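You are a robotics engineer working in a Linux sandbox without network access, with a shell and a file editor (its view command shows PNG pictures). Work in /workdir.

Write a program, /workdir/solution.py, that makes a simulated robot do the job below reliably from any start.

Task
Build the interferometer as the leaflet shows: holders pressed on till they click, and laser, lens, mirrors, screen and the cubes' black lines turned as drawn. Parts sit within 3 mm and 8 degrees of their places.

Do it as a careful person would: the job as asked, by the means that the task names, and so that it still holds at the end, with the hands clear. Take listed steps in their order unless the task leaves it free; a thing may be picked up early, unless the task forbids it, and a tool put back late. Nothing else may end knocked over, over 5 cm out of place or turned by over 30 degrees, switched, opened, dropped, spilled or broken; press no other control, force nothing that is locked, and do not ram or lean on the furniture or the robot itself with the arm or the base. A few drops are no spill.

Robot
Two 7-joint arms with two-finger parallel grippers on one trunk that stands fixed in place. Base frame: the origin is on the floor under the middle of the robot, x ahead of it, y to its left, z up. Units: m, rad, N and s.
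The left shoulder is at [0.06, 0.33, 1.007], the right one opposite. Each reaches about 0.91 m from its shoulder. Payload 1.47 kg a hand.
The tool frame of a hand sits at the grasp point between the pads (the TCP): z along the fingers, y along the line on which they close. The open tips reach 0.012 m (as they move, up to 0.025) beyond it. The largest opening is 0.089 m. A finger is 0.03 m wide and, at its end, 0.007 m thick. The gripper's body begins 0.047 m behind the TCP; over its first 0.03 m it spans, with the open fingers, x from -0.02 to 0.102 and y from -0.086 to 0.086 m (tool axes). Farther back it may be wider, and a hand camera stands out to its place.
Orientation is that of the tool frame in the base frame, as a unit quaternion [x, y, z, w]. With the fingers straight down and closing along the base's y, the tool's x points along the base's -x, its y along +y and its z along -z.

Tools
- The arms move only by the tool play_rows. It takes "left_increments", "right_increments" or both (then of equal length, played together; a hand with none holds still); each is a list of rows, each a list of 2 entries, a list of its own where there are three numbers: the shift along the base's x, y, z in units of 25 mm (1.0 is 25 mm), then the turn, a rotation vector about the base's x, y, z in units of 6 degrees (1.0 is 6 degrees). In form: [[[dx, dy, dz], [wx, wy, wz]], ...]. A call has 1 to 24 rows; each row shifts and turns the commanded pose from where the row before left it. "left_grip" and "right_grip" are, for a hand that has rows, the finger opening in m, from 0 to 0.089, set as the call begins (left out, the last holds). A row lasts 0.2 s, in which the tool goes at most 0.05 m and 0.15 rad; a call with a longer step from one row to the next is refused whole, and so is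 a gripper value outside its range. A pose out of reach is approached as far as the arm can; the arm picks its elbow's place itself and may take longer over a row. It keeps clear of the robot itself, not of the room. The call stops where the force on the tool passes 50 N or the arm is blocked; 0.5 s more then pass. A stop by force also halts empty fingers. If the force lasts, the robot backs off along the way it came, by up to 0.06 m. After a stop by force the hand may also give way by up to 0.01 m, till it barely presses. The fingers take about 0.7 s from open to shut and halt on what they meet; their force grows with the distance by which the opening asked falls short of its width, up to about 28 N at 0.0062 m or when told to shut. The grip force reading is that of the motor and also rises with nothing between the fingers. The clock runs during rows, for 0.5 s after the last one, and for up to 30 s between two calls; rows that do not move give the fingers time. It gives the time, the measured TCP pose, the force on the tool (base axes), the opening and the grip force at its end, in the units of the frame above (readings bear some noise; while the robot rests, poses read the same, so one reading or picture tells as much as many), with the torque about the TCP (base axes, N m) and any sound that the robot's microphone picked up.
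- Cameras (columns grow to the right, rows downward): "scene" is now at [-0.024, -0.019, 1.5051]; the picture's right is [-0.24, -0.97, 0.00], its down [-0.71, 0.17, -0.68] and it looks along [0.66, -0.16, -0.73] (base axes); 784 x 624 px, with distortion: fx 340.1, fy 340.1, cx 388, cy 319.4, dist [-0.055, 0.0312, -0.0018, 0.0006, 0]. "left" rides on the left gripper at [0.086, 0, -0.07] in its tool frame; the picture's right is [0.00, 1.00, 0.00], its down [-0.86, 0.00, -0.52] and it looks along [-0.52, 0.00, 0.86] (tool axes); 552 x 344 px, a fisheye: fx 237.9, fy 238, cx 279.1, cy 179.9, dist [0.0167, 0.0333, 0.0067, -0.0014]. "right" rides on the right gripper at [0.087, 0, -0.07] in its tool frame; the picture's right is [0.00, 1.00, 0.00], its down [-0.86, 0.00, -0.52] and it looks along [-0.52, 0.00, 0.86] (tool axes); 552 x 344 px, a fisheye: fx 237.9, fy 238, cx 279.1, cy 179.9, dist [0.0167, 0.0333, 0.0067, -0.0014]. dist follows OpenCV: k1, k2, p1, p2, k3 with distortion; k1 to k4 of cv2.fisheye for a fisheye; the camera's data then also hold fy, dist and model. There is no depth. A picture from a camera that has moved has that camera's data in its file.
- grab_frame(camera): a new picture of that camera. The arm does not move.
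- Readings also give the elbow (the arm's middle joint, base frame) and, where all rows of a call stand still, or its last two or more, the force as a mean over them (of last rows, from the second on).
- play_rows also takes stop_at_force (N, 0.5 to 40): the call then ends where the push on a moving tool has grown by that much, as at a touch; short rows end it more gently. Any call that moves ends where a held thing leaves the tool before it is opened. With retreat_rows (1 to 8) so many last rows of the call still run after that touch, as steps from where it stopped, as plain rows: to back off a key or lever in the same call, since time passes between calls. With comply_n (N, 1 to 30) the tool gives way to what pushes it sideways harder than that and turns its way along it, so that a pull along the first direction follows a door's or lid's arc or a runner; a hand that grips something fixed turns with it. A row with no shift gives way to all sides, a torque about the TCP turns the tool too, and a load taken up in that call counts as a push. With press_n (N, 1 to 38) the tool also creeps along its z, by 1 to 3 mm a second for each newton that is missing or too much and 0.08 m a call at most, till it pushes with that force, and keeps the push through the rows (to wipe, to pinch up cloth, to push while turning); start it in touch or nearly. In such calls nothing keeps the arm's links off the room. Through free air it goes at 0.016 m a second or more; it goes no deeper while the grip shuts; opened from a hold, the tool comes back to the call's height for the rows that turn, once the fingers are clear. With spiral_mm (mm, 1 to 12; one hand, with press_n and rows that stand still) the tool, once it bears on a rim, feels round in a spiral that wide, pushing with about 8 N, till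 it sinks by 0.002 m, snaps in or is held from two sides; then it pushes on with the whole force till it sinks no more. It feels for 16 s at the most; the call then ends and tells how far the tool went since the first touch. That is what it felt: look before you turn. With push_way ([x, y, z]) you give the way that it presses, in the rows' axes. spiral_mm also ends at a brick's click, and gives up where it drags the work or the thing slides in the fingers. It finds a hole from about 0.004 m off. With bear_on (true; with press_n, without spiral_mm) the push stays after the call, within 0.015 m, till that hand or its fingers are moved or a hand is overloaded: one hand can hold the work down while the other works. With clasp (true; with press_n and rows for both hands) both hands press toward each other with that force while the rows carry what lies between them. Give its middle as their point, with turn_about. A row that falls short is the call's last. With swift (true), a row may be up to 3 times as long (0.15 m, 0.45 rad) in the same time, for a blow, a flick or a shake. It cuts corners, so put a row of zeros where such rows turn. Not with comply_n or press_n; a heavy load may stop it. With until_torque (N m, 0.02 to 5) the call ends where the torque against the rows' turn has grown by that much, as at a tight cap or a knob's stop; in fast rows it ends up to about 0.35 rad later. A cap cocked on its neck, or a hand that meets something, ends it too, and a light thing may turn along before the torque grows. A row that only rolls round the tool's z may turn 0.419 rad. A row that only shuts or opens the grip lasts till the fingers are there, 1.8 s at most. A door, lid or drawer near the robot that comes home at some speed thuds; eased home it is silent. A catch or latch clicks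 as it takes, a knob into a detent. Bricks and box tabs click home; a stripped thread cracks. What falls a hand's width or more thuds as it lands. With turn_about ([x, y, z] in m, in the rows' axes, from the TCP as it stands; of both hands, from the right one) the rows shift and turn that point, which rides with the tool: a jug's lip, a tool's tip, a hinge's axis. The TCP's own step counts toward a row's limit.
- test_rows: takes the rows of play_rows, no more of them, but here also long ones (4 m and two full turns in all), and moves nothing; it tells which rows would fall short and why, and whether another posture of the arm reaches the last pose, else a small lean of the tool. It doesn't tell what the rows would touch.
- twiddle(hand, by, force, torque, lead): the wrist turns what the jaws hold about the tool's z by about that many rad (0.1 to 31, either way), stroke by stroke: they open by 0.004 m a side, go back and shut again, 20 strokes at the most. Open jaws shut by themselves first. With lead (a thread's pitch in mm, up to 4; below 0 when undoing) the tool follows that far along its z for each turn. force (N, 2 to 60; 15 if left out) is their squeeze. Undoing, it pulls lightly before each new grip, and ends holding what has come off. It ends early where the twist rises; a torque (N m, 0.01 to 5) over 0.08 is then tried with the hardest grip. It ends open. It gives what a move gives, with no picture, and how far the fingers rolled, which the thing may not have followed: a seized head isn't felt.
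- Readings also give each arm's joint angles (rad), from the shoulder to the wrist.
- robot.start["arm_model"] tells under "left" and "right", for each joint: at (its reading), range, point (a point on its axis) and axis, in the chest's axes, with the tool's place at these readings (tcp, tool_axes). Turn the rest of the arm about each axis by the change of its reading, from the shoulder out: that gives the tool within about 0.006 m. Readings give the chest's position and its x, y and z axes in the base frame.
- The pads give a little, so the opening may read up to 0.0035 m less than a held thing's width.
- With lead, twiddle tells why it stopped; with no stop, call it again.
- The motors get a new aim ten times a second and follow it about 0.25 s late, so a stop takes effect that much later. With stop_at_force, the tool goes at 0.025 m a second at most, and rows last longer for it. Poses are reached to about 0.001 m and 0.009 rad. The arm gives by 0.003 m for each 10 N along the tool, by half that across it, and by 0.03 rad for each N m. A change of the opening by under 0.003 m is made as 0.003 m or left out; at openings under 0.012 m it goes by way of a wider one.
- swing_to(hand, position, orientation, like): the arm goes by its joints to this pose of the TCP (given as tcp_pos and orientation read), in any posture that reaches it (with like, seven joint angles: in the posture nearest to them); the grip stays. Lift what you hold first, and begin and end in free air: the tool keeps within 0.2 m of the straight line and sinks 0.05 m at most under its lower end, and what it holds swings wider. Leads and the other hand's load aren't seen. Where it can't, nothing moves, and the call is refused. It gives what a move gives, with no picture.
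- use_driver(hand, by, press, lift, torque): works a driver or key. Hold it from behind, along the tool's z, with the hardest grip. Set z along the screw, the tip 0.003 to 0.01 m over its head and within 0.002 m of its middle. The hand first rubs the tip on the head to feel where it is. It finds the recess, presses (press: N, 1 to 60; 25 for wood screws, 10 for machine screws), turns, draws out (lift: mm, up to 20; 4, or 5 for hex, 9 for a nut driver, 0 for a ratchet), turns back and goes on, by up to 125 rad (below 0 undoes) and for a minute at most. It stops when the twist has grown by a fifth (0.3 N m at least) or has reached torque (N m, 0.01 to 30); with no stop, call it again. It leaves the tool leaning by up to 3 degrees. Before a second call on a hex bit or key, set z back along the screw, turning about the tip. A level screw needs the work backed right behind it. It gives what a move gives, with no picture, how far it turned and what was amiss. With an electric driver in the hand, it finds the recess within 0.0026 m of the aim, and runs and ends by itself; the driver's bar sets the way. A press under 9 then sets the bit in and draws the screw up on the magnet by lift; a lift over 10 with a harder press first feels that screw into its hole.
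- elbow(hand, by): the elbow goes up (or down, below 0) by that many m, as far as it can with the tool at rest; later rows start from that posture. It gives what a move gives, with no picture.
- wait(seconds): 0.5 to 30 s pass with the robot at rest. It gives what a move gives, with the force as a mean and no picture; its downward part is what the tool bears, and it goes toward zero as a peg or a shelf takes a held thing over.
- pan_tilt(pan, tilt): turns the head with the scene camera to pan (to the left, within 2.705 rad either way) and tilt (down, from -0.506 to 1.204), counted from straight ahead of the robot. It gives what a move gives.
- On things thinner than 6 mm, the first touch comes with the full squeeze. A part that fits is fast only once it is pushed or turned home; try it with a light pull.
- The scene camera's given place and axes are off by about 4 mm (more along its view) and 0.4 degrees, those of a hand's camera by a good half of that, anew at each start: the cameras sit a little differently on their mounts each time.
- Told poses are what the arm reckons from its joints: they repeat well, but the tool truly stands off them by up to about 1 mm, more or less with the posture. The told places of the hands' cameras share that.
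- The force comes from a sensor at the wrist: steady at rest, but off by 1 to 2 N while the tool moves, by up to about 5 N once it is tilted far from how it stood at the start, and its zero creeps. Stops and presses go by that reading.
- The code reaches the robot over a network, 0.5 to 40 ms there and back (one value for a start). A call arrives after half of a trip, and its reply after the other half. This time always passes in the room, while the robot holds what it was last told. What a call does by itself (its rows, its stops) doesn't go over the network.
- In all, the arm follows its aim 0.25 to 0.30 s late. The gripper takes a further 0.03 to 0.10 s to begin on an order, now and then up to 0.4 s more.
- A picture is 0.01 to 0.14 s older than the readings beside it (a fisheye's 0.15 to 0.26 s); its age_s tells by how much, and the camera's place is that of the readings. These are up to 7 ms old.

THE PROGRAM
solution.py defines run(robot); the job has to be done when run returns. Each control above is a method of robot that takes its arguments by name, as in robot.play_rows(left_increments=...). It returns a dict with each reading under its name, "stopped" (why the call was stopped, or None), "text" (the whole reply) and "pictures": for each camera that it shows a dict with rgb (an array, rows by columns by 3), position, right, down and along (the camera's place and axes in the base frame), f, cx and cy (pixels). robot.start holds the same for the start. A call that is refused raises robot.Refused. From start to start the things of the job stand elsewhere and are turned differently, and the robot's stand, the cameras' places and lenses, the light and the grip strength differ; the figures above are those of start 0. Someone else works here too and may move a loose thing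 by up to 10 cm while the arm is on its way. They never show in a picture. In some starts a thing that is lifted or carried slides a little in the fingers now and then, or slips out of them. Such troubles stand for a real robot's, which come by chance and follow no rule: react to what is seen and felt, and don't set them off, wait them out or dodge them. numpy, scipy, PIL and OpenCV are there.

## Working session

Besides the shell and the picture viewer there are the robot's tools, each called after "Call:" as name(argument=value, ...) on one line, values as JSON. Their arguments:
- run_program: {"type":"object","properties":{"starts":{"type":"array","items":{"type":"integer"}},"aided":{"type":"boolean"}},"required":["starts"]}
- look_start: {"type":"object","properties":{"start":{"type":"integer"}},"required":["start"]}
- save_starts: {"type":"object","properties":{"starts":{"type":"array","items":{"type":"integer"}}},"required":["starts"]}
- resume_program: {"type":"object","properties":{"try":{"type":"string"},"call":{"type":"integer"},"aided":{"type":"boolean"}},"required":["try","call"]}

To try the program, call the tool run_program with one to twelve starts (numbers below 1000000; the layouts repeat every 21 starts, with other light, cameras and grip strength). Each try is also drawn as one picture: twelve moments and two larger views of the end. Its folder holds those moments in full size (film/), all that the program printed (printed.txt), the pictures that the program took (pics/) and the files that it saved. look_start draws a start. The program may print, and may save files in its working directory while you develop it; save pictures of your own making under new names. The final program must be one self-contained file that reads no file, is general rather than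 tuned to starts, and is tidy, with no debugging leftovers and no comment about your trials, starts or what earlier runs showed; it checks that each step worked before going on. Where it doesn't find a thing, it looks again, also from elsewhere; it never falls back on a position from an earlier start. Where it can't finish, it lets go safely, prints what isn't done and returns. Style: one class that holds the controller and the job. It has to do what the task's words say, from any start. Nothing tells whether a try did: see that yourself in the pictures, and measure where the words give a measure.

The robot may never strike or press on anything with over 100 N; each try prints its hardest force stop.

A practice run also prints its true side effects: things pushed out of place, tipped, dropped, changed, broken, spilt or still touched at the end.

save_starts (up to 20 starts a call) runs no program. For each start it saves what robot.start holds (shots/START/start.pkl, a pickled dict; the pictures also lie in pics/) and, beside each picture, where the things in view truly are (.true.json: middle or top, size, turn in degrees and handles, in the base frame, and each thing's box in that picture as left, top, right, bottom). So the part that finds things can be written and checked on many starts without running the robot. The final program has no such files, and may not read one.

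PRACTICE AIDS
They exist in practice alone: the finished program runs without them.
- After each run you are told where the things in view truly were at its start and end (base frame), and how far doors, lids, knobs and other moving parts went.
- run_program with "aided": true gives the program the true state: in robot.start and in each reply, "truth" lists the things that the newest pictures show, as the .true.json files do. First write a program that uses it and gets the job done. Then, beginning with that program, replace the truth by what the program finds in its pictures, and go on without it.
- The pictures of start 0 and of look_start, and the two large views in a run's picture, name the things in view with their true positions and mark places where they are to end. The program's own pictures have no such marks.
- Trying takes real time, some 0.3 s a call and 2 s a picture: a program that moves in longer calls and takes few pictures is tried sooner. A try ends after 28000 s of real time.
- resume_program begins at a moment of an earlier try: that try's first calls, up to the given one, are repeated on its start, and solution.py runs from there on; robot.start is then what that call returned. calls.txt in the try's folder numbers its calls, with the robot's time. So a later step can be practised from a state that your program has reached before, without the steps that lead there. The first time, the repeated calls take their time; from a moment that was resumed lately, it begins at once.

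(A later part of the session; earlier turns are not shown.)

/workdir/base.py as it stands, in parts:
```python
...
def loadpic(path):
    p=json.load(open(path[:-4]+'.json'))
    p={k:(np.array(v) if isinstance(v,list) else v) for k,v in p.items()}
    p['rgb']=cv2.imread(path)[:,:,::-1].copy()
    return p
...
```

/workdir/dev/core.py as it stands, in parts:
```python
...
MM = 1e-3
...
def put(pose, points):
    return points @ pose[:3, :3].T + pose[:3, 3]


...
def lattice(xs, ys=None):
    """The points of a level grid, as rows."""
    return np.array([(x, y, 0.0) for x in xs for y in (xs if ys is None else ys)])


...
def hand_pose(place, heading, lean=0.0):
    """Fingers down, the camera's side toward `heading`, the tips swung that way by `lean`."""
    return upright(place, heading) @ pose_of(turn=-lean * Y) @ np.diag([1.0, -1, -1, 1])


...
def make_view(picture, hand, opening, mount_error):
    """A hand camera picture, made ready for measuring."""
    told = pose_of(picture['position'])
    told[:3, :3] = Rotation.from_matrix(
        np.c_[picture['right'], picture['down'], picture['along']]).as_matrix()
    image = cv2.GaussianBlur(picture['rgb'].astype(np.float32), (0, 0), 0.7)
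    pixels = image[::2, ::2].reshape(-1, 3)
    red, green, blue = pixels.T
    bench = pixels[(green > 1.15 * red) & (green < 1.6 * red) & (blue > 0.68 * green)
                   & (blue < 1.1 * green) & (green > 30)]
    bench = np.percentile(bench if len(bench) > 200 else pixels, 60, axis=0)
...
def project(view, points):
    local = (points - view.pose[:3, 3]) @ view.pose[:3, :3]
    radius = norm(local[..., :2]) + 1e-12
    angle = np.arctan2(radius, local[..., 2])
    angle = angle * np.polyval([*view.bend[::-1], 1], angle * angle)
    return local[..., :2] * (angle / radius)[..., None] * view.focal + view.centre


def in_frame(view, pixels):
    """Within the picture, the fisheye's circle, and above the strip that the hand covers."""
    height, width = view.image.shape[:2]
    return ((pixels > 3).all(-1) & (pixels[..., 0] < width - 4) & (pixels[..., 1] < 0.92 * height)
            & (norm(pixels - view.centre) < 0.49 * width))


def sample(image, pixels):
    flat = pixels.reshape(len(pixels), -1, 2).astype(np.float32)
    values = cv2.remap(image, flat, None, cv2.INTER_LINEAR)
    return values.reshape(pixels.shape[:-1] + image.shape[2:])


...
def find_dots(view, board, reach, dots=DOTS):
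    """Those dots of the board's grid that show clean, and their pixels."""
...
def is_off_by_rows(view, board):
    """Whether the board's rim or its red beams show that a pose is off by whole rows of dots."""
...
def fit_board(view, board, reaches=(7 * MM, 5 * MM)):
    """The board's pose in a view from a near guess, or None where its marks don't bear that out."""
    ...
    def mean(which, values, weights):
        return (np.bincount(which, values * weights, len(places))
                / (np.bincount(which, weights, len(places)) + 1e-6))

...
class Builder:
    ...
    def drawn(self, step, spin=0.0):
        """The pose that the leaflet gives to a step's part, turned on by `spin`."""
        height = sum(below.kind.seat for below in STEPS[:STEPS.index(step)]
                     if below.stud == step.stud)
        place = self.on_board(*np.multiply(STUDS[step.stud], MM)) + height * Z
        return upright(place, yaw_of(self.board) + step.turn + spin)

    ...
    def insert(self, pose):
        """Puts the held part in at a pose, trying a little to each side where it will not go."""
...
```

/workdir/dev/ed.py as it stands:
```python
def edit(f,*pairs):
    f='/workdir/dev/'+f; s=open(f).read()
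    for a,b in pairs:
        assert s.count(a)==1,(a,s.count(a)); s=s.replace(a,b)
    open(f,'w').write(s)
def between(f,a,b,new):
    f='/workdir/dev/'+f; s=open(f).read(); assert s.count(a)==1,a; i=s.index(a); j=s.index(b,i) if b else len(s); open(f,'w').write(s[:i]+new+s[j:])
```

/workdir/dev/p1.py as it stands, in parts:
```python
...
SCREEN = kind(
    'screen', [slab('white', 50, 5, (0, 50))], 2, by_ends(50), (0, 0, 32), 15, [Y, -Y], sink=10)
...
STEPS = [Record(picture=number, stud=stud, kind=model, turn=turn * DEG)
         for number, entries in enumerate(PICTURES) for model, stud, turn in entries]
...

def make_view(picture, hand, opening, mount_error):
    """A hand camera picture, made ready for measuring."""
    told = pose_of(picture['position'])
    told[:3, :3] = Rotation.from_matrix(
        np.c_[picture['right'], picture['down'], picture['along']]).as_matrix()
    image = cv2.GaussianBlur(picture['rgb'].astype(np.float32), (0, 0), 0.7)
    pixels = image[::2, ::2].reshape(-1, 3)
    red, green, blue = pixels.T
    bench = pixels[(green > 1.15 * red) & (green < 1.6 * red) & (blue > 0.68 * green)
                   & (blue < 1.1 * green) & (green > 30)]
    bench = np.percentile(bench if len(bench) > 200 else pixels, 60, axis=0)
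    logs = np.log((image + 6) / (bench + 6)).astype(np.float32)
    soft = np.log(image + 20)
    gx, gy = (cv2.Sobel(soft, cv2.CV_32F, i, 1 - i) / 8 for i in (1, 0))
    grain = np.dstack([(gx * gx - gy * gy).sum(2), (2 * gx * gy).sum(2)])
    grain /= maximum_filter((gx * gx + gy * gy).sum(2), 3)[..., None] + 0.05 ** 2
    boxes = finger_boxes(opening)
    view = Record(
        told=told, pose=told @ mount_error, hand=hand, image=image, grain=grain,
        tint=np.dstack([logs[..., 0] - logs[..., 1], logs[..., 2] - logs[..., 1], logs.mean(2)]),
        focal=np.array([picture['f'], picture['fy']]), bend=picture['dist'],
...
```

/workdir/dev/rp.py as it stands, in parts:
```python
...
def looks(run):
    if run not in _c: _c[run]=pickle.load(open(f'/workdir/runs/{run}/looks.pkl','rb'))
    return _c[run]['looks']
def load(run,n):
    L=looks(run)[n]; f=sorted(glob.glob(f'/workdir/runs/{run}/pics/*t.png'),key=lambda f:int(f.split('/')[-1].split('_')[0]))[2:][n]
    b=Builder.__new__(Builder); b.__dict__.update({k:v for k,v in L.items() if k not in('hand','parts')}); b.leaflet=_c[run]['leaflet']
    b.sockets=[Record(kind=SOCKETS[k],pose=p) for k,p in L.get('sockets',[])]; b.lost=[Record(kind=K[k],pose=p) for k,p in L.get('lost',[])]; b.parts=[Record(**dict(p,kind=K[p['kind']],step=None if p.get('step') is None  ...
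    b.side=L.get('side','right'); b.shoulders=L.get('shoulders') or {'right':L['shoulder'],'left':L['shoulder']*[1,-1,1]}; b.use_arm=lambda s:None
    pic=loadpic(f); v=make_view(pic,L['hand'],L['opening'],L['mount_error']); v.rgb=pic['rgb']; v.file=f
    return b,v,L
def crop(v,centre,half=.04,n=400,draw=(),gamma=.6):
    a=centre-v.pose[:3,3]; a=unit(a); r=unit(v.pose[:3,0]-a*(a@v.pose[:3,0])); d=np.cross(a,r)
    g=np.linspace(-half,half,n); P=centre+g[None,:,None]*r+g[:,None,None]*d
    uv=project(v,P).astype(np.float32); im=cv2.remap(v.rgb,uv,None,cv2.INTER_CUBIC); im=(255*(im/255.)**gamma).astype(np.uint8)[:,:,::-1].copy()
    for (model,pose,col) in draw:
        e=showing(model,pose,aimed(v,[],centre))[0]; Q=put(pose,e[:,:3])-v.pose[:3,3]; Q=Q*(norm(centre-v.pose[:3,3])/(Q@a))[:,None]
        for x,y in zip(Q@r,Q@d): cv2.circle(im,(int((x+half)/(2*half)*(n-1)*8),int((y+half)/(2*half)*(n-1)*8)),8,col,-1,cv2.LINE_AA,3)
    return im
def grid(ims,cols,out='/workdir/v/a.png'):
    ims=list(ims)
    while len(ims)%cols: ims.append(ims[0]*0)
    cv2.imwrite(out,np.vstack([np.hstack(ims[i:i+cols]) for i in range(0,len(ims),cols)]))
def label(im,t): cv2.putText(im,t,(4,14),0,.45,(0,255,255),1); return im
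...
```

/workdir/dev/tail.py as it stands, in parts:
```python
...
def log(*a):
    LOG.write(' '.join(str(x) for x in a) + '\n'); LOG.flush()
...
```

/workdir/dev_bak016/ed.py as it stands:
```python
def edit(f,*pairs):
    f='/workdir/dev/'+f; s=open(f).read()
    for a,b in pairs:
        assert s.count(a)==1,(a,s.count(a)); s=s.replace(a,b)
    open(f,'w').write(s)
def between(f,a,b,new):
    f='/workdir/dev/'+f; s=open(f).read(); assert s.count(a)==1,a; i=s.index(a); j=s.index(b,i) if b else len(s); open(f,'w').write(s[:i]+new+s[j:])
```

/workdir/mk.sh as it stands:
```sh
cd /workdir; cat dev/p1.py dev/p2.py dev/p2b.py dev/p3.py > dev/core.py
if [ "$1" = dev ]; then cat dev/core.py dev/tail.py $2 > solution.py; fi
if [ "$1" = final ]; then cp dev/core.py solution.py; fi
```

```bash
cd /workdir && head -32 runs/020_start60/log.txt | cut -c1-170; cat dev/rp.py; ls runs/020_start60/pics | head
```

```text
- calibrate
  #1 t4 16 [329.6 480.9 1099.8] e [-132.8 499.5 15.8] F [0.3 -0.3 0.0] M [0.05 0.04 0.00] w88.8  Q [-1 -35 -19 124 -11 89 -127]    LEFT
  #2 t7 0 [660.1 -269.8 1050.2] e [256.6 228.4 2.5] F [0.1 0.0 0.2] M [0.00 0.03 0.01] w88.8  Q [-15 10 23 99 -8 52 11]    
  #3 t8 4 [660.1 -270.2 1050.1] e [0.0 -0.4 -0.1] F [0.3 0.0 0.2] M [0.00 0.05 0.01] w88.8  Q [-15 10 23 99 -8 52 11]    
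  #4 look 0
  #5 t14 18 [668.6 -181.6 918.1] e [8.5 88.5 -131.9] F [0.3 0.1 -0.1] M [-0.02 0.06 0.01] w88.8  Q [7 34 9 78 -5 69 123]    
  #6 look 1
  #7 t19 24 [668.9 -181.5 918.2] e [0.3 0.2 0.2] F [0.2 -0.2 0.2] M [0.03 0.03 0.01] w88.8  Q [-12 39 38 78 -24 71 -44]    
  #8 t21 6 [669.1 -181.8 917.9] e [0.5 0.1 0.0] F [0.3 0.1 0.2] M [-0.01 0.05 0.01] w88.8  Q [-14 40 41 78 -26 72 -64]    
  #9 look 2
  #10 t26 17 [668.6 -181.9 917.6] e [-0.3 -0.1 -0.3] F [0.1 0.0 0.0] M [0.01 0.02 0.00] w88.8  Q [-3 36 24 78 -15 69 29]    
  #11 look 3
    board (0.1 -0.1 -0.1 | 0.1 0.1 -0.0)
!! ['', 'calibrate'] the views of the board disagree
- recover
  #12 t27 2 [668.6 -181.8 917.6] e [-0.0 0.1 -0.1] F [0.0 -0.1 -0.1] M [0.02 0.01 0.00] w88.8  Q [-3 36 24 78 -15 69 29]    
- calibrate
  #13 t29 7 [660.1 -270.1 1050.2] e [-8.5 -88.2 132.5] F [0.2 0.0 0.1] M [0.00 0.03 0.00] w88.8  Q [-16 10 25 99 -8 53 11]    
  #14 look 4
    board (0.1 0.1 -0.4 | -0.0 -0.2 0.0)
  #15 t33 18 [668.9 -181.3 917.7] e [8.9 88.8 -132.4] F [0.1 0.1 -0.1] M [-0.02 0.01 0.00] w88.8  Q [5 34 12 79 -8 68 125]    
  #16 look 5
  #17 t39 24 [669.2 -180.7 918.4] e [0.5 1.0 0.8] F [0.1 0.2 -0.3] M [-0.02 0.03 0.01] w88.8  Q [-15 41 43 78 -28 72 -42]    
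  #18 t40 6 [669.6 -181.0 918.4] e [1.0 1.0 1.0] F [0.2 0.0 0.0] M [-0.02 0.04 0.00] w88.8  Q [-17 42 46 78 -30 73 -63]    
  #19 look 6
  #20 t45 17 [669.1 -181.7 918.1] e [0.0 -0.2 0.2] F [0.0 -0.2 -0.1] M [0.02 0.00 0.00] w88.8  Q [-8 37 31 79 -19 69 31]    
  #21 look 7
    board (-0.3 -0.1 0.2 | 0.0 0.2 0.0)
!! ['', 'calibrate'] the views of the board disagree
- recover
  #22 t46 2 [669.2 -181.7 918.0] e [0.4 0.2 0.2] F [0.1 -0.1 0.0] M [0.01 0.02 0.01] w88.8  Q [-8 37 31 79 -19 69 31]    
- calibrate
import sys,glob,json,time,pickle; sys.path[:0]=['/workdir','/workdir/dev']
from core import *
from base import loadpic
K={k.name:k for k in KINDS}
_c={}
def looks(run):
    if run not in _c: _c[run]=pickle.load(open(f'/workdir/runs/{run}/looks.pkl','rb'))
    return _c[run]['looks']
def load(run,n):
    L=looks(run)[n]; f=sorted(glob.glob(f'/workdir/runs/{run}/pics/*t.png'),key=lambda f:int(f.split('/')[-1].split('_')[0]))[2:][n]
    b=Builder.__new__(Builder); b.__dict__.update({k:v for k,v in L.items() if k not in('hand','parts')}); b.leaflet=_c[run]['leaflet']
    b.sockets=[Record(kind=SOCKETS[k],pose=p) for k,p in L.get('sockets',[])]; b.lost=[Record(kind=K[k],pose=p) for k,p in L.get('lost',[])]; b.parts=[Record(**dict(p,kind=K[p['kind']],step=None if p.get('step') is None else STEPS[p['step']])) for p in L['parts']]; b.held=next((p for p in b.parts if p.held),None)
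    b.side=L.get('side','right'); b.shoulders=L.get('shoulders') or {'right':L['shoulder'],'left':L['shoulder']*[1,-1,1]}; b.use_arm=lambda s:None
    pic=loadpic(f); v=make_view(pic,L['hand'],L['opening'],L['mount_error']); v.rgb=pic['rgb']; v.file=f
    return b,v,L
def crop(v,centre,half=.04,n=400,draw=(),gamma=.6):
    a=centre-v.pose[:3,3]; a=unit(a); r=unit(v.pose[:3,0]-a*(a@v.pose[:3,0])); d=np.cross(a,r)
    g=np.linspace(-half,half,n); P=centre+g[None,:,None]*r+g[:,None,None]*d
    uv=project(v,P).astype(np.float32); im=cv2.remap(v.rgb,uv,None,cv2.INTER_CUBIC); im=(255*(im/255.)**gamma).astype(np.uint8)[:,:,::-1].copy()
    for (model,pose,col) in draw:
        e=showing(model,pose,aimed(v,[],centre))[0]; Q=put(pose,e[:,:3])-v.pose[:3,3]; Q=Q*(norm(centre-v.pose[:3,3])/(Q@a))[:,None]
        for x,y in zip(Q@r,Q@d): cv2.circle(im,(int((x+half)/(2*half)*(n-1)*8),int((y+half)/(2*half)*(n-1)*8)),8,col,-1,cv2.LINE_AA,3)
    return im
def grid(ims,cols,out='/workdir/v/a.png'):
    ims=list(ims)
    while len(ims)%cols: ims.append(ims[0]*0)
    cv2.imwrite(out,np.vstack([np.hstack(ims[i:i+cols]) for i in range(0,len(ims),cols)]))
def label(im,t): cv2.putText(im,t,(4,14),0,.45,(0,255,255),1); return im
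def fmt(p): return '(%.1f %.1f %.1f | %.1f %.1f %.1f)' % (*p[:3, 3] / MM, *turn_of(p) / DEG)
000_left.json
000_left.png
000_right.json
000_right.png
000_scene.json
000_scene.png
005_right.json
005_right.png
008_right.json
008_right.png
```

```bash
cd /workdir && python3 dev/brief.py 020_start64 | tail -12 | cut -c1-700; for s in 56 57 58 59 61 63 65 66; do python3 dev/brief.py 020_start$s | grep -E "^screen@|inspect" | cut -c1-250; done
```

```text
laser@laser A.74 L23 S.55(2.9,-0.7,0.1|-2.0) P[11.8:0T] C.79(0.8,0.4,-2.7|0.4)
screen@screen A.62 L15 S.76 P[14.2:0T] C.57(1.3,-4.3,-1.1|-6.5) C.57(0.6,-5.9,0.1|-0.5) !! it does not sit as drawn
screen@screen any.45 found 0.45 at [799 -274 845] up [0.01 -0.11 0.99] fi.75 L15 S.68 P[13.8:1T] C.64(-0.9,4.1,0.1|-6.7) C.43(-0.9,2.2,0.8|0.9)
mirrors@farmir A.71 A.38(1.6,-10.0,0.0|-4.4) L2 S.65 P[12.2:0T] C.64(-1.0,2.3,0.3|-0.3)
mirrors@nearmi A.66 A.35(7.1,-11.1,0.0|1.8) L0 S.58 P[12.2:0T] C.78(0.1,2.4,-0.2|0.5)
inspect@inspec C.64(-1.2,4.5,-1.8|-5.7) C.51(-0.9,6.3,0.1|-0.6) C.69 C.74(-0.6,2.2,0.9|-0.2) C.69(-0.0,2.2,-0.8|1.3) C.65 C.56 C.61
screen@screen any.47 found 0.47 at [799 -273 845] up [0.01 -0.12 0.99] fi.74 L15 S.73 P[13.3:0T] C.56(-2.0,2.8,-0.0|-10.5) C.50(-1.5,4.1,-0.8|-2.2) !! it does not sit as drawn
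screen@screen any.18 any.29 any.30 any.21 any.11 any.11 any.23 any.06 any.27 any.28 any.07 any.19 any.22 any.05 any.24 any.24 any.18 any.27 any.22 any.10 any.12 found 0.30 at [1014 -159 778] up [-0.50 0.02 0.87] !! none was found that can be taken
screen@screen any.30 any.31 any.26 any.22 any.26 any.18 any.20 any.20 any.28 any.27 any.18 any.12 any.15 any.26 any.17 any.30 any.10 any.06 found 0.30 at [1011 -158 798] up [-0.31 0.10 0.95] !! none was found that can be taken
screen@screen any.28 any.25 any.27 any.33 any.38 found 0.38 at [799 -274 845] up [-0.00 0.07 1.00] fi.75 L15 S.70 P[13.4:1T] C.72
inspect@inspec C.67 C.71 C.72(-0.9,2.0,1.0|0.6) C.64(0.0,2.4,0.0|2.3) C.65 C.55 C.65
#776 t2558
screen@screen A.63 L15 S.71 P[14.4:0T] C.62
inspect@inspec C.83 C.71 C.75(-0.2,1.6,0.6|2.1) C.71(-0.1,1.4,0.1|5.4) C.60(-0.0,1.0,-0.2|3.2) C.65 C.56 C.64
screen@screen A.76 L3 S.66 P[0.2:-0 14.2:0T] C.70
inspect@inspec C.86 C.69 C.75(0.1,1.7,0.9|0.6) C.72 C.65 C.57 C.60
screen@screen A.32 L2 S.62 P[13.5:0T] C.73
inspect@inspec C.89 C.70 C.78 C.68(0.1,3.2,-0.1|0.9) C.63 C.54 C.63
screen@screen A.64 L5 S.67 P[14.7:1T] C.67
inspect@inspec C.83 C.68 C.73(0.2,1.8,1.0|-0.3) C.69 C.62 C.55 C.62
screen@screen A.53 L0 S.72 P[-1.5:-0 -0.2:-0 6.7:-0T 11.1:-0 13.3:0T] C.68
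inspect@inspec C.84 C.71 C.75(0.4,1.6,0.4|-0.3) C.69(-0.1,2.4,0.0|3.5) C.66 C.56 C.64
screen@screen A.46 L5 S.69 P[14.3:-0T] C.70
inspect@inspec C.84 C.66 C.77 C.68 C.59 C.56 C.63
screen@screen A.65 L10 G(-1.1,4.5|-0.6) S.68 P[14.1:0T] C.75
inspect@inspec C.82 C.74 C.74(0.2,1.6,0.4|-0.6) C.70(-0.8,2.2,0.2|0.3) C.68 C.56 C.63
screen@screen A.57 L20 S.71 P[14.0:0T] C.73
inspect@inspec C.80 C.74 C.78 C.68 C.67 C.51 C.64
```

```bash
cd /workdir && export OMP_NUM_THREADS=1 OPENBLAS_NUM_THREADS=1 && cat > dev/t60.py <<'E'
from rp import *
ims=[]
for n in range(4):
    b,v,L=load('020_start60',n)
    im=v.rgb[:,:,::-1].copy()
    board=load('020_start60',4)[0].board
    dots,px=find_dots(v,board,7*MM)
    for p in px: cv2.circle(im,tuple(np.int32(p)),3,(0,0,255),1)
    print(n,len(dots),fit_board(v,board) is not None, is_off_by_rows(v,board))
    ims.append(im)
grid(ims,2)
E
python3 dev/t60.py
```

```text
0 78 True False
1 64 False True
2 69 False True
3 65 True False
```

View /workdir/v/a.png

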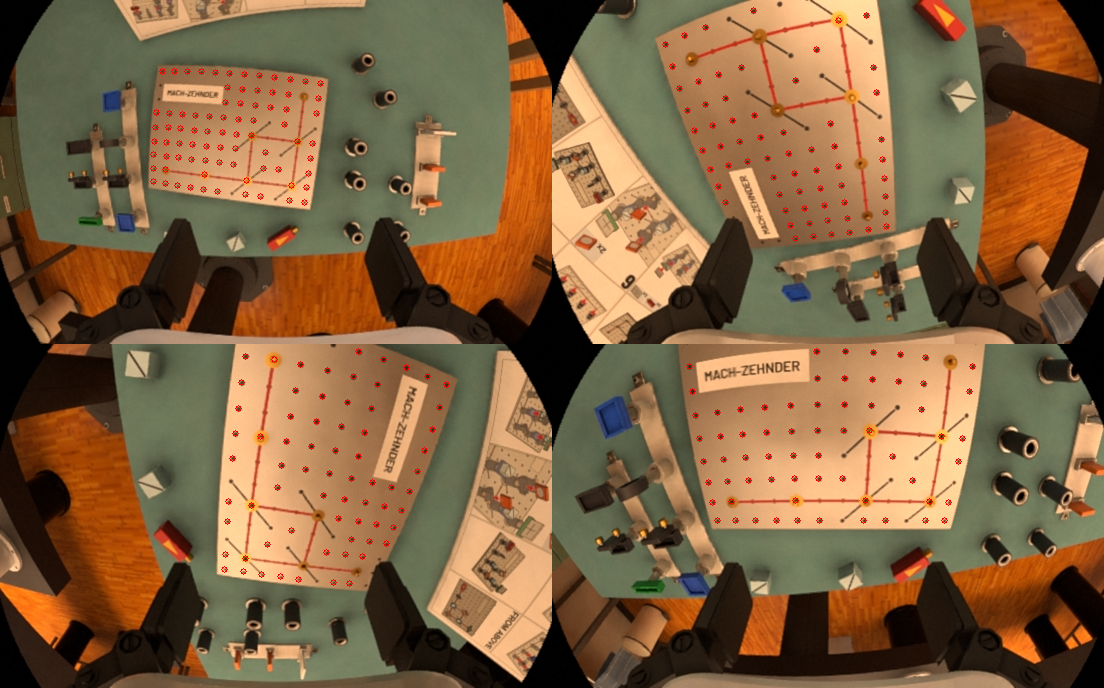

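```bash
cd /workdir && export OMP_NUM_THREADS=1 OPENBLAS_NUM_THREADS=1 && cat > dev/t60.py <<'E'
from rp import *
for n in range(4):
    b,v,L=load('020_start60',n)
    image=v.image; pixels = image[::2, ::2].reshape(-1, 3)
    red, green, blue = pixels.T
    bench = pixels[(green > 1.15 * red) & (green < 1.6 * red) & (blue > 0.68 * green) & (blue < 1.1 * green) & (green > 30)]
    board=load('020_start60',4)[0].board
    P=put(board,np.array([[x,-0.135,-0.017] for x in np.linspace(-.1,.1,20)]+[[x,0.14,-0.017] for x in np.linspace(-.1,.1,20)]))
    px=project(v,P); c=sample(v.image,px)[in_frame(v,px)]; c=np.median(c,0)
    print(n,len(bench),c,c[1]/c[0],c[2]/c[1])
E
python3 dev/t60.py; ls shots | wc -l; ls shots | head -3; ls shots/$(ls shots | head -1) shots/$(ls shots | head -1)/pics; ls shots | sort -n | tr '\n' ' '
```

```text
0 13 [ 98.87471  106.81424   79.797485] 1.0802989 0.74706787
1 1 [114.58191  123.333046  92.41281 ] 1.0763745 0.7492948
2 0 [ 96.75887  103.588196  77.06315 ] 1.0705808 0.74393755
3 17 [110.60182 118.44141  89.60033] 1.0708811 0.75649494
20
0
1
10
shots/0:
pics
start.pkl

shots/0/pics:
000_left.json
000_left.png
000_left.true.json
000_right.json
000_right.png
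000_right.true.json
000_scene.json
000_scene.png
000_scene.true.json
0 1 2 3 4 5 6 7 8 9 10 11 12 13 14 15 16 17 18 19 
```

Call:
save_starts(starts=[2100,2101,2102,2103,2104,2105,2106,2107,2108,2109,2110,2111,2112,2113,2114,2115,2116,2117,2118,2119])

```text
shots/2100: start.pkl, pics/000_scene.true.json, pics/000_right.true.json, pics/000_left.true.json
shots/2101: start.pkl, pics/000_scene.true.json, pics/000_right.true.json, pics/000_left.true.json
shots/2102: start.pkl, pics/000_scene.true.json, pics/000_right.true.json, pics/000_left.true.json
shots/2103: start.pkl, pics/000_scene.true.json, pics/000_right.true.json, pics/000_left.true.json
shots/2104: start.pkl, pics/000_scene.true.json, pics/000_right.true.json, pics/000_left.true.json
shots/2105: start.pkl, pics/000_scene.true.json, pics/000_right.true.json, pics/000_left.true.json
shots/2106: start.pkl, pics/000_scene.true.json, pics/000_right.true.json, pics/000_left.true.json
shots/2107: start.pkl, pics/000_scene.true.json, pics/000_right.true.json, pics/000_left.true.json
shots/2108: start.pkl, pics/000_scene.true.json, pics/000_right.true.json, pics/000_left.true.json
shots/2109: start.pkl, pics/000_scene.true.json, pics/000_right.true.json, pics/000_left.true.json
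shots/2110: start.pkl, pics/000_scene.true.json, pics/000_right.true.json, pics/000_left.true.json
shots/2111: start.pkl, pics/000_scene.true.json, pics/000_right.true.json, pics/000_left.true.json
shots/2112: start.pkl, pics/000_scene.true.json, pics/000_right.true.json, pics/000_left.true.json
shots/2113: start.pkl, pics/000_scene.true.json, pics/000_right.true.json, pics/000_left.true.json
shots/2114: start.pkl, pics/000_scene.true.json, pics/000_right.true.json, pics/000_left.true.json
shots/2115: start.pkl, pics/000_scene.true.json, pics/000_right.true.json, pics/000_left.true.json
shots/2116: start.pkl, pics/000_scene.true.json, pics/000_right.true.json, pics/000_left.true.json
shots/2117: start.pkl, pics/000_scene.true.json, pics/000_right.true.json, pics/000_left.true.json
shots/2118: start.pkl, pics/000_scene.true.json, pics/000_right.true.json, pics/000_left.true.json
shots/2119: start.pkl, pics/000_scene.true.json, pics/000_right.true.json, pics/000_left.true.json
```

Call:
save_starts(starts=[2121,2122,2123,2124,2125,2126,2127,2128,2129,2130,2131,2132,2133,2134,2135,2136,2137,2138,2139,2140])

```text
shots/2121: start.pkl, pics/000_scene.true.json, pics/000_right.true.json, pics/000_left.true.json
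shots/2122: start.pkl, pics/000_scene.true.json, pics/000_right.true.json, pics/000_left.true.json
shots/2123: start.pkl, pics/000_scene.true.json, pics/000_right.true.json, pics/000_left.true.json
shots/2124: start.pkl, pics/000_scene.true.json, pics/000_right.true.json, pics/000_left.true.json
shots/2125: start.pkl, pics/000_scene.true.json, pics/000_right.true.json, pics/000_left.true.json
shots/2126: start.pkl, pics/000_scene.true.json, pics/000_right.true.json, pics/000_left.true.json
shots/2127: start.pkl, pics/000_scene.true.json, pics/000_right.true.json, pics/000_left.true.json
shots/2128: start.pkl, pics/000_scene.true.json, pics/000_right.true.json, pics/000_left.true.json
shots/2129: start.pkl, pics/000_scene.true.json, pics/000_right.true.json, pics/000_left.true.json
shots/2130: start.pkl, pics/000_scene.true.json, pics/000_right.true.json, pics/000_left.true.json
shots/2131: start.pkl, pics/000_scene.true.json, pics/000_right.true.json, pics/000_left.true.json
shots/2132: start.pkl, pics/000_scene.true.json, pics/000_right.true.json, pics/000_left.true.json
shots/2133: start.pkl, pics/000_scene.true.json, pics/000_right.true.json, pics/000_left.true.json
shots/2134: start.pkl, pics/000_scene.true.json, pics/000_right.true.json, pics/000_left.true.json
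shots/2135: start.pkl, pics/000_scene.true.json, pics/000_right.true.json, pics/000_left.true.json
shots/2136: start.pkl, pics/000_scene.true.json, pics/000_right.true.json, pics/000_left.true.json
shots/2137: start.pkl, pics/000_scene.true.json, pics/000_right.true.json, pics/000_left.true.json
shots/2138: start.pkl, pics/000_scene.true.json, pics/000_right.true.json, pics/000_left.true.json
shots/2139: start.pkl, pics/000_scene.true.json, pics/000_right.true.json, pics/000_left.true.json
shots/2140: start.pkl, pics/000_scene.true.json, pics/000_right.true.json, pics/000_left.true.json
```

Call:
save_starts(starts=[2142,2143,2144,2145,2146,2147,2148,2149,2150,2151,2152,2153,2154,2155,2156,2157,2158,2159,2160,2161])

```text
shots/2142: start.pkl, pics/000_scene.true.json, pics/000_right.true.json, pics/000_left.true.json
shots/2143: start.pkl, pics/000_scene.true.json, pics/000_right.true.json, pics/000_left.true.json
shots/2144: start.pkl, pics/000_scene.true.json, pics/000_right.true.json, pics/000_left.true.json
shots/2145: start.pkl, pics/000_scene.true.json, pics/000_right.true.json, pics/000_left.true.json
shots/2146: start.pkl, pics/000_scene.true.json, pics/000_right.true.json, pics/000_left.true.json
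shots/2147: start.pkl, pics/000_scene.true.json, pics/000_right.true.json, pics/000_left.true.json
shots/2148: start.pkl, pics/000_scene.true.json, pics/000_right.true.json, pics/000_left.true.json
shots/2149: start.pkl, pics/000_scene.true.json, pics/000_right.true.json, pics/000_left.true.json
shots/2150: start.pkl, pics/000_scene.true.json, pics/000_right.true.json, pics/000_left.true.json
shots/2151: start.pkl, pics/000_scene.true.json, pics/000_right.true.json, pics/000_left.true.json
shots/2152: start.pkl, pics/000_scene.true.json, pics/000_right.true.json, pics/000_left.true.json
shots/2153: start.pkl, pics/000_scene.true.json, pics/000_right.true.json, pics/000_left.true.json
shots/2154: start.pkl, pics/000_scene.true.json, pics/000_right.true.json, pics/000_left.true.json
shots/2155: start.pkl, pics/000_scene.true.json, pics/000_right.true.json, pics/000_left.true.json
shots/2156: start.pkl, pics/000_scene.true.json, pics/000_right.true.json, pics/000_left.true.json
shots/2157: start.pkl, pics/000_scene.true.json, pics/000_right.true.json, pics/000_left.true.json
shots/2158: start.pkl, pics/000_scene.true.json, pics/000_right.true.json, pics/000_left.true.json
shots/2159: start.pkl, pics/000_scene.true.json, pics/000_right.true.json, pics/000_left.true.json
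shots/2160: start.pkl, pics/000_scene.true.json, pics/000_right.true.json, pics/000_left.true.json
shots/2161: start.pkl, pics/000_scene.true.json, pics/000_right.true.json, pics/000_left.true.json
```

Call:
save_starts(starts=[2163,2164,2165,2166,2167,2168,2169,2170,2171,2172,2173,2174,2175,2176,2177,2178,2179,2180,2181,2182])

```text
shots/2163: start.pkl, pics/000_scene.true.json, pics/000_right.true.json, pics/000_left.true.json
shots/2164: start.pkl, pics/000_scene.true.json, pics/000_right.true.json, pics/000_left.true.json
shots/2165: start.pkl, pics/000_scene.true.json, pics/000_right.true.json, pics/000_left.true.json
shots/2166: start.pkl, pics/000_scene.true.json, pics/000_right.true.json, pics/000_left.true.json
shots/2167: start.pkl, pics/000_scene.true.json, pics/000_right.true.json, pics/000_left.true.json
shots/2168: start.pkl, pics/000_scene.true.json, pics/000_right.true.json, pics/000_left.true.json
shots/2169: start.pkl, pics/000_scene.true.json, pics/000_right.true.json, pics/000_left.true.json
shots/2170: start.pkl, pics/000_scene.true.json, pics/000_right.true.json, pics/000_left.true.json
shots/2171: start.pkl, pics/000_scene.true.json, pics/000_right.true.json, pics/000_left.true.json
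shots/2172: start.pkl, pics/000_scene.true.json, pics/000_right.true.json, pics/000_left.true.json
shots/2173: start.pkl, pics/000_scene.true.json, pics/000_right.true.json, pics/000_left.true.json
shots/2174: start.pkl, pics/000_scene.true.json, pics/000_right.true.json, pics/000_left.true.json
shots/2175: start.pkl, pics/000_scene.true.json, pics/000_right.true.json, pics/000_left.true.json
shots/2176: start.pkl, pics/000_scene.true.json, pics/000_right.true.json, pics/000_left.true.json
shots/2177: start.pkl, pics/000_scene.true.json, pics/000_right.true.json, pics/000_left.true.json
shots/2178: start.pkl, pics/000_scene.true.json, pics/000_right.true.json, pics/000_left.true.json
shots/2179: start.pkl, pics/000_scene.true.json, pics/000_right.true.json, pics/000_left.true.json
shots/2180: start.pkl, pics/000_scene.true.json, pics/000_right.true.json, pics/000_left.true.json
shots/2181: start.pkl, pics/000_scene.true.json, pics/000_right.true.json, pics/000_left.true.json
shots/2182: start.pkl, pics/000_scene.true.json, pics/000_right.true.json, pics/000_left.true.json
```

Call:
save_starts(starts=[2184,2185,2186,2187,2188,2189,2190,2191,2192,2193,2194,2195,2196,2197,2198,2199,2200,2201,2202,2203])

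```text
shots/2184: start.pkl, pics/000_scene.true.json, pics/000_right.true.json, pics/000_left.true.json
shots/2185: start.pkl, pics/000_scene.true.json, pics/000_right.true.json, pics/000_left.true.json
shots/2186: start.pkl, pics/000_scene.true.json, pics/000_right.true.json, pics/000_left.true.json
shots/2187: start.pkl, pics/000_scene.true.json, pics/000_right.true.json, pics/000_left.true.json
shots/2188: start.pkl, pics/000_scene.true.json, pics/000_right.true.json, pics/000_left.true.json
shots/2189: start.pkl, pics/000_scene.true.json, pics/000_right.true.json, pics/000_left.true.json
shots/2190: start.pkl, pics/000_scene.true.json, pics/000_right.true.json, pics/000_left.true.json
shots/2191: start.pkl, pics/000_scene.true.json, pics/000_right.true.json, pics/000_left.true.json
shots/2192: start.pkl, pics/000_scene.true.json, pics/000_right.true.json, pics/000_left.true.json
shots/2193: start.pkl, pics/000_scene.true.json, pics/000_right.true.json, pics/000_left.true.json
shots/2194: start.pkl, pics/000_scene.true.json, pics/000_right.true.json, pics/000_left.true.json
shots/2195: start.pkl, pics/000_scene.true.json, pics/000_right.true.json, pics/000_left.true.json
shots/2196: start.pkl, pics/000_scene.true.json, pics/000_right.true.json, pics/000_left.true.json
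shots/2197: start.pkl, pics/000_scene.true.json, pics/000_right.true.json, pics/000_left.true.json
shots/2198: start.pkl, pics/000_scene.true.json, pics/000_right.true.json, pics/000_left.true.json
shots/2199: start.pkl, pics/000_scene.true.json, pics/000_right.true.json, pics/000_left.true.json
shots/2200: start.pkl, pics/000_scene.true.json, pics/000_right.true.json, pics/000_left.true.json
shots/2201: start.pkl, pics/000_scene.true.json, pics/000_right.true.json, pics/000_left.true.json
shots/2202: start.pkl, pics/000_scene.true.json, pics/000_right.true.json, pics/000_left.true.json
shots/2203: start.pkl, pics/000_scene.true.json, pics/000_right.true.json, pics/000_left.true.json
```

Call:
save_starts(starts=[2205,2206,2207,2208,2209,2210,2211,2212,2213,2214,2215,2216,2217,2218,2219,2220,2221,2222,2223,2224])

```text
shots/2205: start.pkl, pics/000_scene.true.json, pics/000_right.true.json, pics/000_left.true.json
shots/2206: start.pkl, pics/000_scene.true.json, pics/000_right.true.json, pics/000_left.true.json
shots/2207: start.pkl, pics/000_scene.true.json, pics/000_right.true.json, pics/000_left.true.json
shots/2208: start.pkl, pics/000_scene.true.json, pics/000_right.true.json, pics/000_left.true.json
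shots/2209: start.pkl, pics/000_scene.true.json, pics/000_right.true.json, pics/000_left.true.json
shots/2210: start.pkl, pics/000_scene.true.json, pics/000_right.true.json, pics/000_left.true.json
shots/2211: start.pkl, pics/000_scene.true.json, pics/000_right.true.json, pics/000_left.true.json
shots/2212: start.pkl, pics/000_scene.true.json, pics/000_right.true.json, pics/000_left.true.json
shots/2213: start.pkl, pics/000_scene.true.json, pics/000_right.true.json, pics/000_left.true.json
shots/2214: start.pkl, pics/000_scene.true.json, pics/000_right.true.json, pics/000_left.true.json
shots/2215: start.pkl, pics/000_scene.true.json, pics/000_right.true.json, pics/000_left.true.json
shots/2216: start.pkl, pics/000_scene.true.json, pics/000_right.true.json, pics/000_left.true.json
shots/2217: start.pkl, pics/000_scene.true.json, pics/000_right.true.json, pics/000_left.true.json
shots/2218: start.pkl, pics/000_scene.true.json, pics/000_right.true.json, pics/000_left.true.json
shots/2219: start.pkl, pics/000_scene.true.json, pics/000_right.true.json, pics/000_left.true.json
shots/2220: start.pkl, pics/000_scene.true.json, pics/000_right.true.json, pics/000_left.true.json
shots/2221: start.pkl, pics/000_scene.true.json, pics/000_right.true.json, pics/000_left.true.json
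shots/2222: start.pkl, pics/000_scene.true.json, pics/000_right.true.json, pics/000_left.true.json
shots/2223: start.pkl, pics/000_scene.true.json, pics/000_right.true.json, pics/000_left.true.json
shots/2224: start.pkl, pics/000_scene.true.json, pics/000_right.true.json, pics/000_left.true.json
```

```bash
cd /workdir && export OMP_NUM_THREADS=1 OPENBLAS_NUM_THREADS=1 && cat > dev/t61.py <<'E'
from rp import *
import os
rows=[]
files={int(f.split('/')[-3]):f for f in glob.glob('/workdir/shots/*/pics/000_right.png')}
files.update({int(f.split('/')[-3].split('start')[1]):f for f in glob.glob('/workdir/runs/*/pics/000_right.png')})
for s,f in sorted(files.items()):
  for side in('right','left'):
    pic=loadpic(f.replace('right',side)); hand=hand_pose(np.array(pic['position'])+[0,0,-5],0)
    v=make_view(pic,hand,.089,np.eye(4))
    P=lattice(np.arange(.5,.95,.01),np.arange(-.65,.2,.01))+.74*Z; px=project(v,P); px=px[in_frame(v,px)]; c=sample(v.image,px)
    ch=np.log(c[:,[0,2]]+1)-np.log(c[:,[1]]+1); q=np.percentile(ch[:,0],20); m=abs(ch[:,0]-q)<.04; col=np.median(c[m],0)
    raw=pic['rgb'].astype(np.float32); noise=np.median(np.abs(sample(raw-cv2.GaussianBlur(raw,(0,0),1.5),np.round(px[m]))))*1.48
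    g=raw.mean(2); g1=cv2.GaussianBlur(g,(0,0),1.0)
    def gm(g): return np.hypot(cv2.Sobel(g,5,1,0,ksize=1),cv2.Sobel(g,5,0,1,ksize=1))
    a,b=gm(g),gm(g1); k=(b>np.percentile(b,98))&(b>=maximum_filter(b,3)*.95); sharp=np.median(a[k]/b[k])
    rows.append((s,side=='right',len(px),m.mean(),col[1]/col[0],col[2]/col[1],col[1],noise,sharp,(raw.max(2)>250).mean(),pic['f']))
R=np.array(rows); np.save('/workdir/data/casts.npy',R); np.set_printoptions(precision=3,suppress=True,linewidth=150)
names='start right n share g/r b/g g noise sharp sat f'.split()
for i,n in enumerate(names[2:],2):
    r=R[R[:,1]==1]; o=np.argsort(r[:,i]); print(n,np.percentile(R[:,i],[0,2,10,50,90,98,100]),'lo',[(int(r[j,0]),round(float(r[j,i]),2)) for j in o[:4]],'hi',[(int(r[j,0]),round(float(r[j,i]),2)) for j in o[-4:]])
E
python3 dev/t61.py
```

```text
n [2503.   2863.64 3830.4  3870.   3870.   3870.   3870.  ] lo [(19, 3342.0), (40, 3421.0), (2196, 3548.0), (26, 3587.0)] hi [(2221, 3870.0), (2222, 3870.0), (2223, 3870.0), (2224, 3870.0)]
share [0.307 0.335 0.394 0.462 0.511 0.53  0.54 ] lo [(2194, 0.31), (19, 0.32), (26, 0.32), (2173, 0.32)] hi [(2169, 0.5), (2190, 0.5), (2155, 0.5), (2135, 0.5)]
g/r [1.085 1.182 1.224 1.264 1.327 1.369 1.396] lo [(60, 1.08), (2109, 1.14), (2193, 1.17), (37, 1.19)] hi [(2222, 1.37), (2114, 1.37), (2216, 1.38), (10, 1.39)]
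b/g [0.749 0.799 0.814 0.84  0.876 0.9   0.929] lo [(60, 0.75), (2109, 0.79), (2185, 0.8), (4, 0.8)] hi [(34, 0.89), (2158, 0.9), (2197, 0.91), (44, 0.93)]
g [ 83.57   92.167  99.987 116.232 135.257 154.911 166.207] lo [(2139, 91.69), (16, 92.8), (2129, 92.95), (2134, 93.68)] hi [(6, 155.03), (63, 157.49), (2220, 159.92), (14, 162.37)]
noise [0.795 0.852 0.949 1.39  2.204 2.491 2.927] lo [(2134, 0.83), (21, 0.84), (2118, 0.85), (7, 0.86)] hi [(2207, 2.49), (2111, 2.49), (2117, 2.54), (40, 2.56)]
sharp [1.278 1.3   1.344 1.528 1.737 1.816 1.855] lo [(43, 1.29), (2193, 1.29), (19, 1.29), (2170, 1.3)] hi [(2203, 1.8), (2222, 1.83), (64, 1.83), (5, 1.85)]
sat [0.    0.    0.    0.    0.008 0.047 0.127] lo [(0, 0.0), (7, 0.0), (10, 0.0), (8, 0.0)] hi [(45, 0.08), (2220, 0.09), (63, 0.11), (14, 0.13)]
f [237.9 237.9 237.9 237.9 237.9 237.9 237.9] lo [(0, 237.9), (1, 237.9), (2, 237.9), (3, 237.9)] hi [(2221, 237.9), (2222, 237.9), (2223, 237.9), (2224, 237.9)]
```

```bash
cd /workdir && export OMP_NUM_THREADS=1 OPENBLAS_NUM_THREADS=1 && cp -r dev dev_bak020 && cat > dev/t62.py <<'E'
from rp import *
P=lattice(np.arange(.5,.95,.015),np.arange(-.65,.2,.015))+.74*Z
worst=[]
for run in ['020_start64','020_start65','020_start61','020_start63','020_start66']+sorted(r.split('/')[-1] for r in glob.glob('/workdir/runs/016_*'))[:4]:
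    out=[]
    for n in range(len(looks(run))):
        b,v,L=load(run,n)
        px=project(v,P); px=px[sample(v.open,px)>.5]; c=sample(v.tint,px)
        if len(px)<5: out.append((n,len(px),9,0)); continue
        q=np.percentile(c[:,0],15); out.append((n,len(px),q,(abs(c[:,0])<.06).mean()))
    o=np.array(out); print(run,len(o),'min n',o[:,1].min(),'q',o[:,2].min().round(2),np.sort(o[:,2])[-4:].round(2),'share min',np.sort(o[:,3])[:4].round(2))
E
python3 dev/t62.py
```

```text
020_start64 277 min n 153.0 q -0.02 [0.   0.   0.01 0.01] share min [0.32 0.35 0.36 0.37]
020_start65 104 min n 3.0 q -0.01 [0.   0.   0.01 9.  ] share min [0.   0.31 0.32 0.33]
020_start61 65 min n 115.0 q -0.01 [0.01 0.02 0.02 0.06] share min [0.15 0.21 0.27 0.28]
020_start63 65 min n 313.0 q -0.01 [0.   0.   0.01 0.01] share min [0.31 0.31 0.32 0.33]
020_start66 65 min n 420.0 q -0.01 [0.01 0.01 0.01 0.01] share min [0.3  0.34 0.34 0.37]
016_start38 232 min n 9.0 q -0.01 [0.01 0.02 0.02 0.02] share min [0.19 0.24 0.24 0.25]
016_start39 325 min n 67.0 q -0.02 [0.01 0.01 0.02 0.05] share min [0.16 0.24 0.27 0.3 ]Traceback (most recent call last):
  File "/workdir/dev/t62.py", line 8, in <module>
    px=project(v,P); px=px[sample(v.open,px)>.5]; c=sample(v.tint,px)
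                                                    ~~~~~~^^^^^^^^^^^
  File "/workdir/dev/core.py", line 417, in sample
    flat = pixels.reshape(len(pixels), -1, 2).astype(np.float32)
           ~~~~~~~~~~~~~~^^^^^^^^^^^^^^^^^^^^
ValueError: cannot reshape array of size 0 into shape (0,newaxis,2)
```

```bash
cd /workdir && export OMP_NUM_THREADS=1 OPENBLAS_NUM_THREADS=1 && cat > dev/t62.py <<'E'
from rp import *
def old(image):
    pixels = image[::2, ::2].reshape(-1, 3)
    red, green, blue = pixels.T
    bench = pixels[(green > 1.15 * red) & (green < 1.6 * red) & (blue > 0.68 * green) & (blue < 1.1 * green) & (green > 30)]
    return np.percentile(bench if len(bench) > 200 else pixels, 60, axis=0)
def new(image):
    pixels = image[::2, ::2].reshape(-1, 3)
    red, green, blue = pixels.T
    greenness = green / (red + 1) * ((green > 40) & (blue > 0.66 * green) & (blue < 1.05 * green) & (green < 1.7 * red))
    return np.percentile(pixels[greenness >= 0.9 * np.percentile(greenness, 96)], 60, axis=0)
for run in ['020_start64','020_start65','020_start61','020_start63','020_start66']+sorted(r.split('/')[-1] for r in glob.glob('/workdir/runs/016_*'))[:5]:
    out=[]
    for f in sorted(glob.glob(f'/workdir/runs/{run}/pics/*t.png')):
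        im=cv2.GaussianBlur(cv2.imread(f)[:,:,::-1].astype(np.float32),(0,0),.7); o=old(im); row=[]
        for gr,bg in((o[1]/o[0],o[2]/o[1]),(1.03,.72),(1.5,.97)):
            gain=np.array([o[1]/o[0]/gr,1,bg/(o[2]/o[1])],np.float32); d=np.log(new(im*gain)/gain/o); row+=[d[0]-d[1],d[2]-d[1],d[1]]
        out.append(row)
    print(run,len(out),np.abs(out).max(0).round(2))
E
python3 dev/t62.py
```

```text
020_start64 279 [0. 0. 0. 0. 0. 0. 0. 0. 0.]
020_start65 106 [0. 0. 0. 0. 0. 0. 0. 0. 0.]
020_start61 67 [0. 0. 0. 0. 0. 0. 0. 0. 0.]
020_start63 67 [0. 0. 0. 0. 0. 0. 0. 0. 0.]
020_start66 67 [0. 0. 0. 0. 0. 0. 0. 0. 0.]
016_start38 234 [0.01 0.   0.01 0.01 0.   0.01 0.01 0.   0.01]
016_start39 327 [0.   0.   0.01 0.   0.   0.01 0.   0.   0.01]
016_start40 242 [0. 0. 0. 0. 0. 0. 0. 0. 0.]
016_start42 423 [0.   0.   0.   0.   0.   0.01 0.   0.   0.  ]
016_start43 215 [0.   0.   0.01 0.   0.   0.01 0.   0.   0.01]
```

```bash
cd /workdir && export OMP_NUM_THREADS=1 OPENBLAS_NUM_THREADS=1 && python3 - <<'E'
import sys; sys.path.insert(0,'dev')
from ed import *
between('p1.py',"    pixels = image[::2, ::2].reshape(-1, 3)\n","    soft = np.log(image + 20)","    logs = np.log((image + 6) / (bench_colour(image) + 6)).astype(np.float32)\n")
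edit('p1.py',("def make_view(",'''def bench_colour(image):
    """The table's colour in a picture, under any colour cast: the greenest of the dull colours."""
    pixels = image[::2, ::2].reshape(-1, 3)
    red, green, blue = pixels.T
    dull = (green > 40) & (green < 1.7 * red) & (blue > 0.66 * green) & (blue < 1.05 * green)
    greenness = dull * green / (red + 1)
    return np.percentile(pixels[greenness >= 0.9 * np.percentile(greenness, 96)], 60, axis=0)


def make_view('''))
E
sh mk.sh; cat > dev/t63.py <<'E'
from rp import *
run='020_start64'; ims=[]
ns=[n for n,L in enumerate(looks(run)) if L['step'].startswith('screen@') and L['phase'] in('release','check')]
print(ns,[n for n,L in enumerate(looks(run)) if L['step']=='inspect'])
for n in ns[:5]+[n for n,L in enumerate(looks(run)) if L['step']=='inspect'][1:3]:
    b,v,L=load(run,n); step=[s for s in STEPS if s.kind is SCREEN][0]; g=b.drawn(step)
    ims.append(label(crop(v,put(g,SCREEN.middle),.045,300,gamma=1),str(n)))
    if n==ns[0]: ims.append(crop(v,put(g,SCREEN.middle),.045,300,[(SCREEN,g,(0,0,255))],gamma=1))
grid(ims,4)
E
python3 dev/t63.py
```

```text
[55, 56, 57, 58, 59, 66, 67, 68, 69, 70, 90, 91, 92, 93, 94, 273] [77, 78, 79, 80, 81, 82, 83, 274, 275, 276]
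```

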